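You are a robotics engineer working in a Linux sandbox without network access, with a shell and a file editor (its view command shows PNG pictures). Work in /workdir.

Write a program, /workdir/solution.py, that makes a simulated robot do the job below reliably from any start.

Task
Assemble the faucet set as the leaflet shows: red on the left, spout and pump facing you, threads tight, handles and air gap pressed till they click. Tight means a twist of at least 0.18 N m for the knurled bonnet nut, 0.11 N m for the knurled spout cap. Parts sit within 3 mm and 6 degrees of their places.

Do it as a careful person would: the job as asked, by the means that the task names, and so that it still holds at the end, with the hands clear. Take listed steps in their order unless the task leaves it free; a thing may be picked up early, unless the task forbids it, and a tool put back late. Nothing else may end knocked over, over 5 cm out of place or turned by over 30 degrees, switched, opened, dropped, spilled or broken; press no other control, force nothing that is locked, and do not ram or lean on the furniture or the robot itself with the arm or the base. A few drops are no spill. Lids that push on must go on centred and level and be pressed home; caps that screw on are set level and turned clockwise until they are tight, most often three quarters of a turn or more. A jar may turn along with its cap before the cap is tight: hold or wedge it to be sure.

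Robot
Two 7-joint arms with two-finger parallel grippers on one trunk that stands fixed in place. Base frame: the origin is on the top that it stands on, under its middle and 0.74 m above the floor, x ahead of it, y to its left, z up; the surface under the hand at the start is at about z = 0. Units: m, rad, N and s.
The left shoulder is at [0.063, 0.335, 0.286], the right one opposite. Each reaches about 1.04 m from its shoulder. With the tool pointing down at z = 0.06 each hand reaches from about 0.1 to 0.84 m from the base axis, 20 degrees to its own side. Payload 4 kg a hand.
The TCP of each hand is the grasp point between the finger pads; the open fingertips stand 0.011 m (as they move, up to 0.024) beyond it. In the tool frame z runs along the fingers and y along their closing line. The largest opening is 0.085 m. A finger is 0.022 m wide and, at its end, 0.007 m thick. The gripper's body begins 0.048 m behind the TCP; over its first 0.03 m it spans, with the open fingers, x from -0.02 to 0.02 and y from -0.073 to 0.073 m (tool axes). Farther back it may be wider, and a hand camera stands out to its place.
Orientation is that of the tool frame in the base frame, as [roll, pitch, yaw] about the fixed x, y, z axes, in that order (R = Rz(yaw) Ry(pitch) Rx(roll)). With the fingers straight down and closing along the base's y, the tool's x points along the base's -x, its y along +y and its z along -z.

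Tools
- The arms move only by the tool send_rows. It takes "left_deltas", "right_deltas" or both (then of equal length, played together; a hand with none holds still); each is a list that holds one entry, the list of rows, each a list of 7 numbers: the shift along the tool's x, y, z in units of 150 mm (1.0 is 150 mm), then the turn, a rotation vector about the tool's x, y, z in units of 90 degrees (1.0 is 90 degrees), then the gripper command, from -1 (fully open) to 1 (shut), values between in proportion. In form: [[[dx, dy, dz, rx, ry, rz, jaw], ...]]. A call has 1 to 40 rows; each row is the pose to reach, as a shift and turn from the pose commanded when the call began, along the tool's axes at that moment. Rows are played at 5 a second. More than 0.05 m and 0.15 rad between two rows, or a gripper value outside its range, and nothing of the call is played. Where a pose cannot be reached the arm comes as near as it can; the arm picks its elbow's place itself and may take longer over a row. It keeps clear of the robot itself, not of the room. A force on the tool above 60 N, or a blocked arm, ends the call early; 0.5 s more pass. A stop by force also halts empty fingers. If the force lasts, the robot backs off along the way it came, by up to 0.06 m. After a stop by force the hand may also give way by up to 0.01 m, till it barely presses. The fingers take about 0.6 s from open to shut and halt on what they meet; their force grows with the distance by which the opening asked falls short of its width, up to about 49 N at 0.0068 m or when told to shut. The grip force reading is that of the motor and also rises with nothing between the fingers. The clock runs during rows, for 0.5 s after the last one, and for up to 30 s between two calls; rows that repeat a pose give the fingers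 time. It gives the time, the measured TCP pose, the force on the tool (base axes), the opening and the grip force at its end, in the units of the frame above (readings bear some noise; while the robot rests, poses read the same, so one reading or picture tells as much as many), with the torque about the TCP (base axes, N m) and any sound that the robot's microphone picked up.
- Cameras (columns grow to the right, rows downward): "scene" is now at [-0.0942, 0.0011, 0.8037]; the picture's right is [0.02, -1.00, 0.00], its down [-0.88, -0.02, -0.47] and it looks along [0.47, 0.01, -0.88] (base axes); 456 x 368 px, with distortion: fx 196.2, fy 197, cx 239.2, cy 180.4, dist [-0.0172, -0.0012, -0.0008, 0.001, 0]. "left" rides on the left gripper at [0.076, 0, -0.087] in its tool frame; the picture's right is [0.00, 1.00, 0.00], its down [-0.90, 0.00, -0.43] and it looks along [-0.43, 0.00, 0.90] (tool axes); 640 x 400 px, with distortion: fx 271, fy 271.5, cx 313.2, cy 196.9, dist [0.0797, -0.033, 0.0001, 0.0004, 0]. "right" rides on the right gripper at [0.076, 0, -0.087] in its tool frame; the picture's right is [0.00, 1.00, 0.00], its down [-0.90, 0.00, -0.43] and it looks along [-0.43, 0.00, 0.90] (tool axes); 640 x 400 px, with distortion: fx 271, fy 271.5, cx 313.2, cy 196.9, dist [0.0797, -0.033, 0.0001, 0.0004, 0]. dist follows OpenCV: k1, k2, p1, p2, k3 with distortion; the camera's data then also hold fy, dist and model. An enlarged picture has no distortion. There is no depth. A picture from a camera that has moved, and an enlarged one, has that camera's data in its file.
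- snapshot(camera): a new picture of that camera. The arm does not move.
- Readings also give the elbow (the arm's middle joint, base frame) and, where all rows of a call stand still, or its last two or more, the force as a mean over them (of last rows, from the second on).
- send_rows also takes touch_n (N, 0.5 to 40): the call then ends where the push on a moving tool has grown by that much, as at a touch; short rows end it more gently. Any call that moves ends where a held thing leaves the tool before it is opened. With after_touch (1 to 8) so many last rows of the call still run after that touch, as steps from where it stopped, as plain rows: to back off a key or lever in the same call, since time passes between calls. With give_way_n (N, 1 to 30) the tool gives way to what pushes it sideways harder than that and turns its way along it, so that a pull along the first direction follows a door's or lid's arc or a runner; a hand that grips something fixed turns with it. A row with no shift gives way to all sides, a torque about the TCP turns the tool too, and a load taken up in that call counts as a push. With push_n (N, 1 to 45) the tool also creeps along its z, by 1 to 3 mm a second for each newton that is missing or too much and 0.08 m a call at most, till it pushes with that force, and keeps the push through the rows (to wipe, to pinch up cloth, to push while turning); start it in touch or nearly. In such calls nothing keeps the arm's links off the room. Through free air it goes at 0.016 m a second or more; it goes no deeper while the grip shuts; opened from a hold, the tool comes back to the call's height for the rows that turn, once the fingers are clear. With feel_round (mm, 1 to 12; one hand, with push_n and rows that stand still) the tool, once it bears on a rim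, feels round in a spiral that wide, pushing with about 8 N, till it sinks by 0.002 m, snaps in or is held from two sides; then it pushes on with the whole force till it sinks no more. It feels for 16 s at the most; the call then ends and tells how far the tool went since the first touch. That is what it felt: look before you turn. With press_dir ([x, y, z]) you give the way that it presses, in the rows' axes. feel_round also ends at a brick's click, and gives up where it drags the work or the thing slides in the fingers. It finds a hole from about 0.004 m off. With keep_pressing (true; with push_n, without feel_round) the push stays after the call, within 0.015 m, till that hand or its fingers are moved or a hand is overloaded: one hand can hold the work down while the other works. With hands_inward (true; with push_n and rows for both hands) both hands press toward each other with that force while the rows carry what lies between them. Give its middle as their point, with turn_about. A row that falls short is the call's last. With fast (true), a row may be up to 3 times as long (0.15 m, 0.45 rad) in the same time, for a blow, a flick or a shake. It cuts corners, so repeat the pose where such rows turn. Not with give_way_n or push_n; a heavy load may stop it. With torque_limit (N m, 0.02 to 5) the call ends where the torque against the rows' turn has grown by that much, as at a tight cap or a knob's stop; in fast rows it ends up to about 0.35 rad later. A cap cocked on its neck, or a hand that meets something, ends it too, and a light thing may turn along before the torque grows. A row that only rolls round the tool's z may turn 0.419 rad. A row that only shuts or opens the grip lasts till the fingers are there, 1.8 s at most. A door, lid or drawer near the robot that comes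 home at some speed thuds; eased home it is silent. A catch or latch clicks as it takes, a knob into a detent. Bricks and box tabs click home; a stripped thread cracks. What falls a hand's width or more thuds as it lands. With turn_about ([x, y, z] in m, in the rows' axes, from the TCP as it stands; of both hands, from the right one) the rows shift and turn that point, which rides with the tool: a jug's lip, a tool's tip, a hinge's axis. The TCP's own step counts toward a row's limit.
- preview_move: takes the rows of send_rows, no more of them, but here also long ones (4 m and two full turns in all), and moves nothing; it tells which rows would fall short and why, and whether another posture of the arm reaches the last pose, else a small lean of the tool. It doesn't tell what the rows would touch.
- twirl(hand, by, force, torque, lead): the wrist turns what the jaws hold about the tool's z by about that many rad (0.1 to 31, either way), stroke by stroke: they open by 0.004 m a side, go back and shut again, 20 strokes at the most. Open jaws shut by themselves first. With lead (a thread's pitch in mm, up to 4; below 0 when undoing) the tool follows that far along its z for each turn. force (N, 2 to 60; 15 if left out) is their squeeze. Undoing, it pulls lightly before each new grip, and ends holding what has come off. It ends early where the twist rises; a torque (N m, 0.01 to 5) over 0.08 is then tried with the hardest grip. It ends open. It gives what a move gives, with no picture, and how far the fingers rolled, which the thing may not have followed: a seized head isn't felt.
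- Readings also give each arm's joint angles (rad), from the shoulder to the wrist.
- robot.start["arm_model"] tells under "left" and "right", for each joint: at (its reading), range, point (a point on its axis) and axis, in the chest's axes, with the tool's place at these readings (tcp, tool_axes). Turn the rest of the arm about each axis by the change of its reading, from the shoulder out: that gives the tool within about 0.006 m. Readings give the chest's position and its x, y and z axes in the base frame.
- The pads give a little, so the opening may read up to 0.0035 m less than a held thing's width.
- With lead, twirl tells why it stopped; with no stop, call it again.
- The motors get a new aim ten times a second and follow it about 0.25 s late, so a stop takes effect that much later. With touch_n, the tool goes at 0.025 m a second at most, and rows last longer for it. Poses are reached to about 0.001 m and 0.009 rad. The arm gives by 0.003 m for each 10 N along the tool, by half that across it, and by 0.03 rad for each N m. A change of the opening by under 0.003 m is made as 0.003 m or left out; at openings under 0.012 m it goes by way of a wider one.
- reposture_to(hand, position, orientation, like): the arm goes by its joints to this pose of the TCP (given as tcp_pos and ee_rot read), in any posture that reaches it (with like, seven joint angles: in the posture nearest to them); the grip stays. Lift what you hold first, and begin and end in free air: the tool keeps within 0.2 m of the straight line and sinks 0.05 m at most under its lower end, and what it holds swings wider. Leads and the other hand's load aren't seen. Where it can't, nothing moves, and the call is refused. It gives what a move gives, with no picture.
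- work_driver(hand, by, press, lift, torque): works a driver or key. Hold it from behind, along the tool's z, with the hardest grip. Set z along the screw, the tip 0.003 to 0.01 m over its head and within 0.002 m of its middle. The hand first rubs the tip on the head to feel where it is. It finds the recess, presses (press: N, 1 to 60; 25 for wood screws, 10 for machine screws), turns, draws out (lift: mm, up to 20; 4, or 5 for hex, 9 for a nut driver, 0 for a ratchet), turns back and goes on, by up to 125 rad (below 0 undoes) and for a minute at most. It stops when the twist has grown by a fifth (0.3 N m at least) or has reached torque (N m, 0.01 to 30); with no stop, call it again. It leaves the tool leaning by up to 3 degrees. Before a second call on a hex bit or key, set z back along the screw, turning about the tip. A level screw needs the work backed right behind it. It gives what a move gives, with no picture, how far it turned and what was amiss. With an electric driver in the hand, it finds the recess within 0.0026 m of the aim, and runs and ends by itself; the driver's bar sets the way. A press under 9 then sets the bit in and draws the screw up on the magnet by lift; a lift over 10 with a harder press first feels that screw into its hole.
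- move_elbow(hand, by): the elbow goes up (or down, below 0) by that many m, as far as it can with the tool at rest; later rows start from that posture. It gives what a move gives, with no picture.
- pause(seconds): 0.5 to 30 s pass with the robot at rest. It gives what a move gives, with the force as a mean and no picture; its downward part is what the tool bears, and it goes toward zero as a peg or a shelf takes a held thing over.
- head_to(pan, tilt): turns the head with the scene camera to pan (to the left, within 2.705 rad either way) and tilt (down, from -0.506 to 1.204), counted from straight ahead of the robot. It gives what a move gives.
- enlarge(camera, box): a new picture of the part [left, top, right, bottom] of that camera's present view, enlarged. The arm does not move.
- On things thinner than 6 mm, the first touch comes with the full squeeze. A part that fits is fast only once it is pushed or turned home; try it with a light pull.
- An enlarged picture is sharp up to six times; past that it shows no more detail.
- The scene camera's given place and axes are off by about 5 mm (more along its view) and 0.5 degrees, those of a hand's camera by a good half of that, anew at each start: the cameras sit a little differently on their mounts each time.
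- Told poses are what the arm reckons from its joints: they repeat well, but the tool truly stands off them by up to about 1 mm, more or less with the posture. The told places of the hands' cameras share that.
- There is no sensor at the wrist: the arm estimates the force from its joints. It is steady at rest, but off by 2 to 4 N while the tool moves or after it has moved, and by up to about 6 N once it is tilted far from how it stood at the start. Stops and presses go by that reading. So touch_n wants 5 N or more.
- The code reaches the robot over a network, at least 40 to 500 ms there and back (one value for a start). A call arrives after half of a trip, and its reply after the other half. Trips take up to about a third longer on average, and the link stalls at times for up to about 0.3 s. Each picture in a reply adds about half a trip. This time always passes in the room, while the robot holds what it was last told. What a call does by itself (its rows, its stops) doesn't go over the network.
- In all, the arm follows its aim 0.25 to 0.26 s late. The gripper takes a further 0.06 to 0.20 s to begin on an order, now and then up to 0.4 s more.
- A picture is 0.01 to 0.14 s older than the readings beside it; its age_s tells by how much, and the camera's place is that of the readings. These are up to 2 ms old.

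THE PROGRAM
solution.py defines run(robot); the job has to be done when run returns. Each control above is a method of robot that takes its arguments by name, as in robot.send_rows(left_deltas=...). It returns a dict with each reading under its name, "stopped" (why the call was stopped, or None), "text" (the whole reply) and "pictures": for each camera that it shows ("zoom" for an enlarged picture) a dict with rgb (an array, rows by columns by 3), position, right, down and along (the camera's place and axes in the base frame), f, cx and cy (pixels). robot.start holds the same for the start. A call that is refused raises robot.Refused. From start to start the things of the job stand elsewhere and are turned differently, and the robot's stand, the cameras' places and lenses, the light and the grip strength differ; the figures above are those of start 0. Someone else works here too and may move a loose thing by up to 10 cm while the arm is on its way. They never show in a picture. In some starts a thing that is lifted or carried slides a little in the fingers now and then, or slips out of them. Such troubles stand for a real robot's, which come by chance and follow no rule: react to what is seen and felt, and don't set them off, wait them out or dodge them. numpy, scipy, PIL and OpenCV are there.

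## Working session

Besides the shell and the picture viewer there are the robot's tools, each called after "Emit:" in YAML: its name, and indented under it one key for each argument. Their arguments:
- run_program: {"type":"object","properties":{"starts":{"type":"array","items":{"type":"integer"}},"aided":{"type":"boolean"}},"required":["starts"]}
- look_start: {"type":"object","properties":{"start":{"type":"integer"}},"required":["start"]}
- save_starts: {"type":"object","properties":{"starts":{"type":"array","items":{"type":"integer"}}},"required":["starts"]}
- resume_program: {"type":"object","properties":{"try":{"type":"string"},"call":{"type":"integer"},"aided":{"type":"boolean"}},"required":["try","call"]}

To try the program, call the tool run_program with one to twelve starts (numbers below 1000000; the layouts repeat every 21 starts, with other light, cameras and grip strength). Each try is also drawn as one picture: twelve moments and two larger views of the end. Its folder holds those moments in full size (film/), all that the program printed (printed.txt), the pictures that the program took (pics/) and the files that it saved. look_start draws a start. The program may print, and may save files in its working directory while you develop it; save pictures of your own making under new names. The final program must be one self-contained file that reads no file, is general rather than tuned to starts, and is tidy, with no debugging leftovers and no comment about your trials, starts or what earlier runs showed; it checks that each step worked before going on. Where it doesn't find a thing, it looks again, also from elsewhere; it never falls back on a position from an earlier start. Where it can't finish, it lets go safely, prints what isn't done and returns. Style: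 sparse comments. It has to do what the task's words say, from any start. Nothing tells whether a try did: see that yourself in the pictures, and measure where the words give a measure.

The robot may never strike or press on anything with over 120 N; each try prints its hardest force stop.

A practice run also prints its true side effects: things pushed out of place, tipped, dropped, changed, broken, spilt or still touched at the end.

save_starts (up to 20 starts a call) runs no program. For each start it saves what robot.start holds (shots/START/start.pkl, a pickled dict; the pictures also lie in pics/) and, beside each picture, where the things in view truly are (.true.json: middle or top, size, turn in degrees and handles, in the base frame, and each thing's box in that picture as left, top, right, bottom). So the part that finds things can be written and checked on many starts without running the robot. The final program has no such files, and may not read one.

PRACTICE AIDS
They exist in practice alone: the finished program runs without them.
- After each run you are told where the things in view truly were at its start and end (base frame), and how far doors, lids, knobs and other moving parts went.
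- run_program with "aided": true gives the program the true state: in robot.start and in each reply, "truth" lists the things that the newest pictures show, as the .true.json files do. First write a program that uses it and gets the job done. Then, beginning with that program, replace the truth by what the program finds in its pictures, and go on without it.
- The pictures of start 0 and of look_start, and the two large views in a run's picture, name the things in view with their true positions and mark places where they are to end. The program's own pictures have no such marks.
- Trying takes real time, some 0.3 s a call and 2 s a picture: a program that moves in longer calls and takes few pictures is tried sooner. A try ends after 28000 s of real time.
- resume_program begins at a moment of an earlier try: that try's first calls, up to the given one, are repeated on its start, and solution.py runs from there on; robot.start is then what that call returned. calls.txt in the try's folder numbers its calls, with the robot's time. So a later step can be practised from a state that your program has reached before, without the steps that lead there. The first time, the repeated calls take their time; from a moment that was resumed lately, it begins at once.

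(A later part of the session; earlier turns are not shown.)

```bash
cd /workdir; cat src/50_bench* src/60_worker*
```

```text
# ---------------------------------------------------------------- the bench and plans on it

CELL, CORNER, CELLS = 0.002, np.array([-0.2, -1.0]), (600, 1000)
BACK = shift(z=-0.035)      # the last of the way to a part runs along the fingers
TAKE_RISE, PUT_RISE = 0.14, 0.06
TAKE_GAPS = (0.007, 0.0035)


def cells(points):
    at = np.clip(((points[..., :2] - CORNER) / CELL).astype(int), 0, np.array(CELLS) - 1)
    return at[..., 0], at[..., 1]


def disc(radius):
    return cv2.getStructuringElement(cv2.MORPH_ELLIPSE, (2 * round(radius / CELL) + 1,) * 2)


class Relief:
    """The height of everything on the bench, also widened by several margins."""
    MARGINS = (0.002, 0.004, 0.008, 0.014, 0.024)
    PRICES = (np.inf, 6, 2.5, 0.8, 0.25, 0)

    def __init__(self, top, points):
        self.top = top.copy()
        np.maximum.at(self.top, cells(points), points[:, 2].astype(np.float32))
        self.layers = [cv2.dilate(self.top, disc(margin)) for margin in self.MARGINS]

    def sunk(self, points, level):
        return (self.layers[level][cells(points)] - points[..., 2]).max(initial=-1)

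    def price(self, points):
        at = cells(points)
        return self.PRICES[sum((layer[at] + 0.001 < points[..., 2]).all() for layer in self.layers)]


@dataclasses.dataclass
class Stance:
    """A tool pose to work at, with the pose and posture to come from."""
    cost: float = np.inf
    tool: np.ndarray = None
    hover: np.ndarray = None
    posture: np.ndarray = None
    opening: float = OPEN


@dataclasses.dataclass
class Move:
    """A way to take a part and slide it free; with a width of 0, to push it with shut fingers."""
    cost: float = np.inf
    arm: Arm = None
    width: float = 0.0
    take: Stance = None
    slide: np.ndarray = None
    seats: bool = False


def cheapest(options):
    return min(options, key=lambda option: option.cost, default=Stance())


class Bench:
    def __init__(self, arms):
        self.arms, self.parts, self.pose = arms, catalogue(), None
        self.valve, self.deck, self.jig = valve_shape(), deck_shape(), jig_shape()
        self.misses = []    # arms with tool poses at which something went wrong
        axes = [c + CELL * (np.arange(n) + 0.5) for c, n in zip(CORNER, CELLS)]
        self.grid = np.stack(np.meshgrid(*axes, 0, indexing='ij'), -1)[:, :, 0].astype(np.float32)
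        self.bare, self.cluttered = np.zeros((2, *CELLS), bool)
        self.columns = np.zeros(CELLS, np.float32)
        for foot in [np.zeros(3)] + [arm.links.shoulder for arm in arms]:
            self.columns[np.linalg.norm(self.grid[..., :2] - foot[:2], axis=2) < 0.055] = 0.36

    def place(self, part):
        return self.pose @ shift(0, *np.array(part.place) * MM) @ turn(EZ, part.facing)

    def seated(self, part, rise=0.0):
        """The part's pose, put straight over its place but turned as it is."""
        return pose(self.place(part)[:3, 3] + EZ * rise) @ turn(EZ, yaw_of(part.pose))

    def things(self, *without):
        fixed = [(shape, self.pose) for shape in (self.valve, self.deck, self.jig) if self.pose is not None]
        return fixed + [(p.shape, p.pose) for p in self.parts if p not in without and p.pose is not None]

    def covers(self, points, margin=0.0):
        """Whether the points are over the bench."""
        return (np.abs(apply(inv(self.pose), points)[..., :2]) < np.array([0.44, 0.64]) - margin).all(-1)

    def locate(self, part, T):
        part.pose, footprint = T, np.zeros(CELLS, np.uint8)
        footprint[cells(part.points())] = 1
        self.cluttered &= cv2.dilate(footprint, disc(0.012)) == 0

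    def note(self, view):
        """Marks where the view shows bare bench, and where something that is no known thing."""
        at, _, inside = view.pixels(self.grid)
        known = np.minimum(view.robot, view.depths(self.things()))
        k = 2 * int(0.004 * view.f / view.eye[2, 3]) + 1
        inside &= (cv2.erode(known, np.ones((k, k), np.uint8))[at] > 8) & self.covers(self.grid)
        wood = view.colours[WOOD][at] > 0.4
        steep = np.linalg.norm(self.grid[..., :2] - view.eye[:2, 3], axis=2) < 0.5 * view.eye[2, 3]
        self.cluttered[inside] = (~wood & (steep | ~self.bare))[inside]
        self.bare[inside] = ~self.cluttered[inside]

    def clutter(self):
        """Heights for unknown things: those that hide the far edge are tall, and a wide one is the leaning leaflet."""
        if self.pose is None:
            return np.zeros(CELLS, np.float32)
        mask = cv2.morphologyEx(self.cluttered.astype(np.uint8), cv2.MORPH_OPEN, disc(0.006))
        mask = ndimage.binary_fill_holes(mask).astype(np.uint8)
        _, labels, stats, _ = cv2.connectedComponentsWithStats(mask)
        wide = (stats[labels, cv2.CC_STAT_WIDTH] * CELL > 0.25) & (mask > 0)
        run = np.zeros(CELLS, np.float32)
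        for i in np.flatnonzero(wide.any(1)):
            run[i] = wide[i] * (CELL + ndimage.maximum_filter1d(run[i - 1], 2 * (i % 2) + 1))
        tall = np.isin(labels, labels[(mask > 0) & ~self.covers(self.grid + EX * 0.02)])
        return np.select([wide, tall], [np.minimum(0.02 + 2.3 * run, 0.29), 0.29], mask * 0.08).astype(np.float32)

    def relief(self, without=None):
        points = [apply(T, shape.skin[:, :3]) for shape, T in self.things(without)]
        return Relief(np.maximum(self.columns, self.clutter()), np.vstack(points + [-EZ]))

    def room(self, relief, height):
        """How good each cell is to work at: far from all that is higher than height, and in easy reach."""
        taken = (relief.top > height) | ~self.covers(self.grid, 0.03)
        room = np.minimum(cv2.distanceTransform((~taken).astype(np.uint8), cv2.DIST_L2, 5) * CELL, 0.13)
        reach = np.array([np.linalg.norm(self.grid[..., :2] - arm.links.shoulder[:2], axis=2) for arm in self.arms])
        return room - 0.3 * np.maximum(np.abs(reach - 0.47) - 0.14, 0).min(0) - 0.02 * reach.max(0)

    def stance(self, arm, relief, T, width, rise, gaps=(0.0035,)):
        """What it costs the arm to come down from rise above T and work there."""
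        if T[2, 2] > 0.05:
            return Stance()
        options = []
        for room in gaps:
            hand = hand_points(opening := min(width + 2 * room, OPEN) if width else 0)
            price = relief.price(np.vstack([apply(T, hand), apply(T @ BACK, hand)]))
            options.append((price + 300 * (gaps[0] - room), opening))
        price, opening = min(options)
        q, strain = arm.links.inverse(T) if price < np.inf else (None, 0)
        if q is None:
            return Stance()
        forearm = np.linspace(*arm.links.forward(q)[1][1:], 8)[:, None] + circle(1, 1) * 0.035 - EZ * 0.05
        if relief.sunk(forearm, -1) > 0:
            return Stance()
        price += 0.6 * (np.pi - lean_of(T)) ** 2 + 20 * max(np.linalg.norm(T[:3, 3] - arm.links.shoulder) - 0.68, 0)
        price += 4 * sum(other is arm and near(T, miss, 0.03, 0.45) for other, miss in self.misses)
        inward = unit((arm.links.shoulder - T[:3, 3]) * [1, 1, 0])
        for nearer in (0, 0.04):
            hover = pose(inward * nearer + EZ * (rise - 0.035 * abs(T[2, 2]))) @ T @ BACK
            above, more = arm.links.inverse(hover, q, 1.0)
            if above is not None and np.abs(above - q).max() < 1.0:
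                return Stance(price + (strain + more) / 2 + 50 * nearer, T, hover, above, opening)
        return Stance()

    def slides(self, part, relief):
        """The shifts, shortest first, after which the part can be lifted clear of the deck."""
        points = part.points(0.005)

        def under(points):
            p = np.abs(apply(inv(self.pose), points))
            return (p[..., 0] < 0.066) & (p[..., 1] < 0.226) & (p[..., 2] < 0.064)

        if not under(points).any() or points[:, 2].min() > 0.015:
            return [np.zeros(3)]
        found = []
        for way in circle(1, 0.39):
            steps = np.outer(np.arange(0.01, 0.16, 0.005), way)
            paths = points + steps[:, None] + EZ * 0.004
            blocked = under(paths).any(1)
            if not blocked[-1]:
                count = np.argmin(blocked) + 2
                path = paths[:count][~under(paths[:count])]
                inward = np.diff(under(paths[:count]).sum(1)).max(initial=0) > 3
                if not inward and relief.sunk(path, 0) < 0:
                    found.append(steps[:count][-1])
        return sorted(found, key=np.linalg.norm)

    def take(self, arm, relief, part, grip, slides):
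        best = cheapest(self.stance(arm, relief, part.pose @ S @ grip.tool, grip.width, TAKE_RISE, TAKE_GAPS)
                        for S in part.twins)
        for slide in slides if best.cost < np.inf else ():
            if relief.price(apply(pose(slide) @ best.tool, hand_points(grip.width))) < np.inf:
                return Move(grip.cost + best.cost, arm, grip.width, best, slide)
        return Move()

    def seatings(self, part, relief):
        """The poses in which the part may go on, each with the price of turning it afterwards."""
        place = self.place(part)
        found = [(0, place @ S) for S in part.twins]
        jutting = part.shape.hull()[np.linalg.norm(part.shape.hull()[:, :2], axis=1) > 0.03]
        for way in (1, -1) if part.order == 1 else ():
            yaws = itertools.takewhile(lambda yaw: relief.sunk(apply(place @ turn(EZ, yaw), jutting), 2) < 0,
                                       way * np.arange(15, 166, 15) * DEG)
            found += [(2 + abs(yaw), place @ turn(EZ, yaw)) for yaw in list(yaws)[1::2]]
        return found + [(price + 1, shift(z=part.sinks * MM) @ T) for price, T in found if part.sinks]

    def layings(self, part, relief):
        """Poses in which the part may be laid on the bench, each with the price of going on from it."""
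        found, merit = [], self.room(relief, 0)
        for _ in range(4):
            spot = self.grid[np.unravel_index(merit.argmax(), CELLS)].astype(float)
            merit[np.linalg.norm(self.grid - spot, axis=2) < 0.15] = -1
            for T, yaw in itertools.product(map(part.resting, part.rests), np.arange(0, 2 * np.pi, np.pi / 4)):
                goal = pose(spot) @ turn(EZ, yaw) @ T
                price = relief.price(apply(goal, part.shape.hull(0.008)) + EZ * 0.003)
                twins = part.twins[::1 if part.order else 2] if 0.3 < lean_of(T) < 2.8 else [pose()]
                found += [(price + 6 * lean_of(T), goal @ S) for S in twins if price < 1]
        return found

    def put(self, arm, relief, tool, width, goals, rise):
        best = Stance()
        for price, goal in sorted(goals, key=lambda option: option[0]):
            if price < best.cost:
                stance = self.stance(arm, relief, goal @ tool, width, rise)
                best = cheapest([best, dataclasses.replace(stance, cost=stance.cost + price)])
        return best

    def pushers(self, part, way):
        """Poses of the shut hand behind the part, or in one of its holes, for a push that way."""
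        points, middle = part.points(0.004), part.middle * [1, 1, 0]
        behind = ((points - middle) @ way)[np.abs((points - middle) @ np.cross(EZ, way)) < 0.014].min(initial=0)
        leans = [pose()] + [turn(axis, lean * DEG) for axis in circle(1, 1) for lean in (15, 30, 45)]
        for side, lean in itertools.product(range(4), leans):
            T = lean @ downward(np.arctan2(way[1], way[0]) + side * np.pi / 2) @ shift(z=-tip_reach(0))
            T = shift(z=-apply(T, hand_points(0))[:, 2].min()) @ T
            for back, up in itertools.product((0.017, 0.026), (0.003, 0.007)):
                yield pose(middle + way * (behind - back) + EZ * up) @ T, back - 0.011
            for hook in part.hooks if lean_of(lean) == 0 and lean_of(part.pose) < 0.1 else ():
                yield pose(apply(part.pose, hook) * [1, 1, 0] + EZ * 0.014) @ T, 0

    def nudges(self, part, relief):
        """Pushes with shut fingers, priced by the room that they leave the part."""
        everything, room, points = self.relief(), self.room(relief, 0.03), part.points(0.004)
        for way in circle(1, 0.39):
            steps = itertools.takewhile(lambda step: relief.sunk(points + step + EZ * 0.002, 0) < 0,
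                                        np.outer(np.arange(0.015, 0.08, 0.01), way))
            slide = max(steps, key=lambda step: room[cells(points + step)].mean(), default=np.zeros(3))
            gain = room[cells(points + slide)].mean() - room[cells(points)].mean()
            for (T, run_up), arm in itertools.product(self.pushers(part, way) if gain > 0.004 else (), self.arms):
                take = self.stance(arm, everything if run_up else relief, T, 0, TAKE_RISE)
                if take.cost < np.inf:
                    for stroke in (slide + way * run_up, slide / 2 + way * run_up):
                        price = relief.price(apply(T, hand_points(0)) + np.linspace(0 * way, stroke, 6)[:, None])
                        if price < np.inf and arm.links.inverse(pose(stroke) @ T)[0] is not None:
                            share = (stroke @ way - run_up) / (slide @ way)
                            yield Move(take.cost + price - 150 * gain * share, arm, 0, take, stroke)

    def plan(self, part):
        """The best way to take the part to its place or, failing that, to a better one on the bench."""
        relief = self.relief(part)
        slides = self.slides(part, relief)
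        takes = functools.cache(lambda arm, i: self.take(arm, relief, part, part.grips[i], slides))
        for seats in (True, False):
            goals = self.seatings(part, relief) if seats else self.layings(part, relief)
            best, rise = Move(), part.entry * MM * seats + PUT_RISE
            for i, arm in itertools.product(np.argsort([grip.cost for grip in part.grips]), self.arms):
                grip = part.grips[i]
                if (grip.seats or not seats) and grip.cost < best.cost and (move := takes(arm, i)).cost < best.cost:
                    put = self.put(arm, relief, grip.tool, grip.width, goals, rise)
                    best = cheapest([best, dataclasses.replace(move, cost=move.cost + put.cost, seats=seats)])
            if best.cost < np.inf:
                return best
        return cheapest(self.nudges(part, relief))

    def follow(self, move, part, before):
        """The move, adapted to where the part is now seen; None if it no longer suits."""
        T = part.pose @ inv(before) @ move.take.tool
        take = self.stance(move.arm, self.relief(part), T, move.width, TAKE_RISE, TAKE_GAPS)
        if near(T, move.take.tool, 0.02, 0.3) and take.cost < move.take.cost + 4:
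            return dataclasses.replace(move, take=take)
        return None


# ---------------------------------------------------------------- moving and looking

class Worker:
    """Moves the hands over the bench and keeps its picture of the bench up to date."""

    def __init__(self, robot):
        self.cell = Cell(robot)
        self.arms = self.cell.arms
        self.bench = Bench(self.arms)
        self.active = None

    def route(self, arm, T, q):
        """Poses along the arc of the joints to T, lifted over whatever stands in the way."""
        relief, points = self.bench.relief(arm.load), np.vstack([hand_points(arm.width), hand_points(arm.opening)])
        if arm.load:
            points = np.vstack([points, apply(arm.held, arm.load.shape.hull())])
        middle = arm.links.forward((arm.joints + q) / 2)[0]
        middle[:3, 3] = 0.42, 0.5 * middle[1, 3], 0.33
        via, options = arm.links.inverse(middle, (arm.joints + q) / 2, 1.0)[0], []
        for postures in [(arm.joints, q)] + [(arm.joints, via, q)] * (via is not None):
            arc = [arm.links.forward(a + (b - a) * t)[0] for a, b in zip(postures, postures[1:])
                   for t in np.linspace(0, 1, int(np.abs(b - a).max() / 0.08) + 2)]
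            arc = [arm.aim] + arc[1:-1] + [T]
            lifts = ndimage.maximum_filter1d([max(relief.sunk(apply(P, points), -1) + 0.02, 0) for P in arc], 3)
            options.append((max(*lifts, 0.15), [shift(z=lift) @ P for lift, P in zip(lifts, arc)] + [T]))
        return min(options, key=lambda option: option[0])[1]

    def travel(self, arm, T, q, opening=OPEN):
        if self.active not in (None, arm):
            self.park(self.active)
        self.active = arm
        arm.go(self.route(arm, T, q)[0], step=0.03)
        if not arm.load:
            arm.opening = opening
        arrived = arm.line(*self.route(arm, T, q), step=0.045)
        if not arrived and not self.cell.reading['stopped']:
            arm.line(at_height(arm.aim, max(arm.aim[2, 3], 0.38)))
            arrived = arm.jump(at_height(T, max(T[2, 3], 0.38)), q) and arm.line(T)
        if not arrived:
            raise Trouble('the arm did not get there')
        if np.abs(arm.joints - q).max() > 0.8:
            arm.jump(T, q)

    def park(self, arm):
        T = shift(0.2, 0.62 * arm.side, 0.42) @ downward(0.6 * arm.side)
        self.active = arm
        self.travel(arm, T, arm.links.inverse(T, arm.joints)[0])
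        self.active = None

    def look(self, arm, points, *ignored):
        """A view of the points, knowing what hides them: the robot, its load and other things."""
        view = self.cell.photograph(arm.name, arm.pose @ arm.camera, points)
        if arm.load:
            arm.load.pose = arm.pose @ arm.held
        view.robot = view.depths([(finger_shape(arm.width), arm.pose), *self.arms[0].limbs, *self.arms[1].limbs])
        view.front = np.minimum(view.robot, view.depths(self.bench.things(*ignored)))
        return view

    def overlook(self, point, height, arms=None, yaws=range(-180, 180, 30)):
        """Brings a camera to a new place over the point, looking down past the fingers; gives its arm."""
        relief, options = self.bench.relief(), []
        for arm, yaw, lean in itertools.product(arms or self.arms, yaws, (0, 10, 20)):
            inward = unit((arm.links.shoulder - point) * [1, 1, 0])
            T = (pose(point) @ turn(np.cross(EZ, inward), lean * DEG) @ shift(z=height)
                 @ downward(yaw * DEG, -13 * DEG) @ pose(-arm.camera[:3, 3]))
            q, strain = arm.links.inverse(T, arm.joints)
            if q is not None and relief.sunk(apply(T, hand_points(OPEN)), -1) < -0.02:
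                cost = strain + lean / 10 + 0.1 * np.abs(q - arm.joints).sum() + (arm is not self.active)
                options.append((cost + 9 * near(T, arm.pose, 0.06, 1.0), arm, T, q))
        if not options:
            raise Trouble('no camera gets there')
        _, arm, T, q = min(options, key=lambda option: option[0])
        self.travel(arm, T, q)
        return arm

    def find_deck(self):
        """Finds the deck roughly, with the head's camera."""
        bench, whole = self.bench, Shape(2)
        whole.skin = np.vstack([bench.deck.skin, bench.valve.skin[::4]])
        for pan in (0.0, 0.45, -0.45):
            self.cell.call('head_to', pan=pan, tilt=1.05)
            eye = eye_of(self.cell.call('snapshot', camera='scene')['pictures']['scene'])
            middle = eye[:3, 3] - eye[:3, 2] * eye[2, 3] / eye[2, 2]
            view = self.cell.photograph('scene', eye, box_around(middle, (0.21, 0.42, 0)))
            for _, T in Plan(view, middle, (0.25, 0.4)).search(whole, pose(), np.arange(-45, 46, 3) * DEG, 2):
                T = fit(view, [(bench.valve, T), (bench.deck, T)], spreads(6, 6, 2, 0.1, 0.1, 2), T) @ T
                colour, share = colouring(view, bench.valve, T)
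                if agreement(view, [(bench.valve, T)]) * colour > 0.3 and share > 0.9:
                    bench.pose = shift(*T[:2, 3]) @ turn(EZ, yaw_of(T))
                    return
        raise Trouble('the deck is not to be seen')

    def find_mount(self, arm):
        """Finds how the camera sits on the hand, from the edges of the open pads."""
        for x in (-0.15, -0.12, 0.1):
            self.overlook(apply(self.bench.pose, (x, 0.3 * arm.side, 0)), 0.42, [arm])
            tool, pads = arm.pose, pad_shape(arm.width)
            view = self.look(arm, apply(tool, box_around((0, 0, 0), (0.012, OPEN / 2 + 0.015, 0.02))))
            view.front = view.depths([])
            frame, spread = pose(tool[:3, 3], view.eye[:3, :3]), spreads(2, 2, 3, 0.25, 0.25, 0.25)
            starts = [pose(depth * MM * view.eye[:3, 2]) @ tool for depth in (0, -4, 4)]
            seen = [fit(view, [(pads, T)], spread, frame, rounds=(1, 0.4, 0.15, 0, 0)) @ T for T in starts]
            scores = [agreement(view, [(pads, T)], 0) for T in seen]
            if max(scores) > 0.6:
                self.cell.mounts[arm.name] = (self.cell.mounts[arm.name] @ inv(view.eye) @ tool
                                              @ inv(seen[np.argmax(scores)]) @ view.eye)
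                return
        raise Trouble('the hand camera does not show its fingers')

    def sight_deck(self, arm):
        """The deck's x, y and yaw, as the arm's camera sees them from opposite sides."""
        bench = self.bench
        for yaw in (0, 180):
            self.overlook(apply(bench.pose, (0, 0, 0.1)), 0.3, [arm], range(yaw - 45, yaw + 46, 15))
            view = self.look(arm, apply(bench.pose, box_around((0, 0, 0.11), (0.05, 0.21, 0.03))))
            view.front = view.robot
            things = [(bench.valve, bench.pose), (bench.deck, bench.pose)]
            T = fit(view, things, spreads(5, 5, 0.5, 0.1, 0.1, 1), bench.pose, rounds=(1, 0.4, 0.15, 0, 0)) @ bench.pose
            if agreement(view, [(bench.valve, T), (bench.deck, T)]) > 0.5:
                yield *T[:2, 3], yaw_of(T)

    def guesses(self, plan, part, fallen):
        """Poses of the part in the plan's view, each with its merit."""
        for T in [part.resting(rest) for rest in part.rests[:None if fallen else part.usual]] + part.stands:
            for score, guess in plan.search(part.shape, T, part.yaws(T), 3):
                seen = match(plan.view, part.shape, [(guess, spreads(3, 3, 0.5, 0.3, 0.3, 4))], rounds=(1, 0))
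                if seen.plausible:
                    yield seen.edge * (score * seen.colour * seen.share) ** 0.3, part, seen.pose

    def identify(self, views, parts, fallen=False):
        """Gives each of the parts the best pose that no other explains better."""
        found = []
        for view in views:
            plan = Plan(view, *view.footprint())
            found += [guess for part in parts for guess in self.guesses(plan, part, fallen)]
        for merit, part, T in sorted(found, key=lambda guess: -guess[0]):
            points = apply(T, part.shape.hull(0.006))
            if part.pose is None and merit > 0.38 and all(
                    (cKDTree(p.points(0.006)).query(points)[0] < 0.008).mean() < 0.25
                    for p in self.bench.parts if p.pose is not None):
                self.bench.locate(part, T)

    def survey(self):
        bench, decks, views = self.bench, [], []
        self.find_deck()
        for arm in self.arms:
            self.find_mount(arm)
            decks += self.sight_deck(arm)
            if decks:
                x, y, yaw = np.mean(decks, axis=0)
                bench.pose = shift(x, y) @ turn(EZ, yaw)
            for y in (0.15 * arm.side, 0.43 * arm.side):
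                self.overlook(apply(bench.pose, (0.02, y, 0)), 0.47, [arm], [90 * arm.side + d for d in (0, -10, 10)])
                views += [self.look(arm, apply(bench.pose, box_around((x, y, 0), (0.25, 0.17, 0)))) for x in (-0.1, 0.16)]
        if not decks:
            raise Trouble('the valve body is not where it seemed to be')
        self.identify(views, bench.parts)
        for view in views:
            bench.note(view)

    def seek(self, part, around=None):
        """Looks for the part, however it lies: first around a point, then all over the bench."""
        bench = self.bench
        part.pose = None
        points = [apply(bench.pose, (x, y, 0)) for x in (-0.22, 0.04, 0.28) for y in (-0.45, -0.15, 0.15, 0.45)]
        points.sort(key=lambda p: bench.bare[cells(box_around(p, (0.08, 0.1, 0)))].mean() if around is None
                    else np.linalg.norm(p - around))
        for point in ([] if around is None else [around * [1, 1, 0]]) + points:
            try:
                arm = self.overlook(point, 0.44)
            except Trouble:
                continue
            view = self.look(arm, box_around(point, (0.18, 0.18, 0)))
            self.identify([view], [p for p in bench.parts if p.pose is None], fallen=True)
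            bench.note(view)
            if part.pose is not None:
                return
        raise Trouble(f'the {part.name} is nowhere to be seen')

    def confirm(self, arm, part):
        """Looks closely at the part where it was last seen; tells whether it is there."""
        view = self.look(arm, box_around(part.points(0.01), 0.008), part)
        seen = match(view, part.shape, [(part.pose, spreads(3, 3, 0.3, 0.3, 0.3, 3)),
                                        (part.pose, spreads(4, 4, 2, 5, 5, 5))])
        for twin in [p for p in self.bench.parts if p.plain and part.plain and p is not part and not p.fitted]:
            other = match(view, twin.shape, [(at_height(seen.pose, 0), spreads(3, 3, 0.5, 0.3, 0.3, 3))])
            if other.plausible and other.edge > seen.edge + 0.1 and twin.pose is not None:
                part.pose, twin.pose = twin.pose, other.pose
                return False
        if seen.plausible:
            self.bench.locate(part, seen.pose)
        return seen.plausible

    def spot(self, arm, part):
        """Looks at the part and its surroundings, and for it if it has gone; tells whether it is in view."""
        middle, before = part.middle, part.pose
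        there = self.confirm(arm, part)
        if not there and part.pose is not before:
            return False
        view = self.look(arm, box_around(part.points(0.02), (0.11, 0.11, 0)), part)
        if not there:
            part.pose = None
            self.identify([view], [part], fallen=True)
        self.bench.note(view)
        if part.pose is None:
            self.seek(part, middle)
            return False
        return True

    def sight_load(self, arm):
        """Measures how the part sits in the fingers."""
        part, tool = arm.load, arm.pose
        points = apply(arm.held, part.shape.hull(0.008))
        view = self.look(arm, apply(tool, box_around(points[np.abs(points[:, 0]) < 0.08], 0.008)), part)
        frame, spread = tool @ shift(z=0.008), spreads(1.5, 0.3, 2, 0.5, 3, 0.5)
        trials = [(part.pose, spread)] + [(frame @ turn(EY, tilt * DEG) @ inv(frame) @ part.pose, 2.5 * spread)
                                          for tilt in (0, 15, -15, 35, -35)]
        seen = match(view, part.shape, trials, frame)
        if not near(part.pose, seen.pose, 0.004, 4 * DEG):
            seen = match(view, part.shape, [(seen.pose, spread)], frame)
        if seen.edge < 0.4 or seen.colour < 0.1:
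            raise Trouble('it cannot be made out in the fingers')
        # Its distance is judged poorly, so a change along the line of sight alone counts for little.
        middle, held = points.mean(0), inv(tool) @ seen.pose
        ray, moved = unit(middle - arm.camera[:3, 3]), apply(held @ inv(arm.held), middle) - middle
        aside = np.linalg.norm(np.cross(moved, ray))
        if arm.misjudged is None:
            arm.misjudged = moved @ ray * (aside < 0.0015)
        doubted = 0.7 * (moved @ ray - arm.misjudged) * (aside < 0.0007)
        arm.held = pose(-ray * (arm.misjudged + doubted)) @ held
        part.pose = tool @ arm.held

    def sight_place(self, arm, part, error=pose(), doubt=1.5):
        """By how much the part's place, as the camera sees it from here, is off its reckoned pose."""
        bench = self.bench
        centre = bench.place(part)[:3, 3] + EZ * part.entry * MM / 2
        view = self.look(arm, box_around(centre, (0.035, 0.035, 0.015 + part.entry * MM / 2)))
        firm = [p for p in bench.parts if p.fitted and p is not part and p.order not in (1, 2)]
        view.front = np.minimum(view.robot, view.depths([(p.shape, p.pose) for p in bench.parts
                                                         if p not in firm and p.pose is not None]))
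        things = [(bench.valve, bench.pose), (bench.deck, bench.pose)] + [(p.shape, p.pose) for p in firm]
        found = fit(view, [(shape, error @ T) for shape, T in things],
                    spreads(doubt, doubt, 0.2, 0.02, 0.02, 0.1), pose(centre)) @ error
        return found if agreement(view, [(shape, found @ T) for shape, T in things]) > 0.4 else error
```

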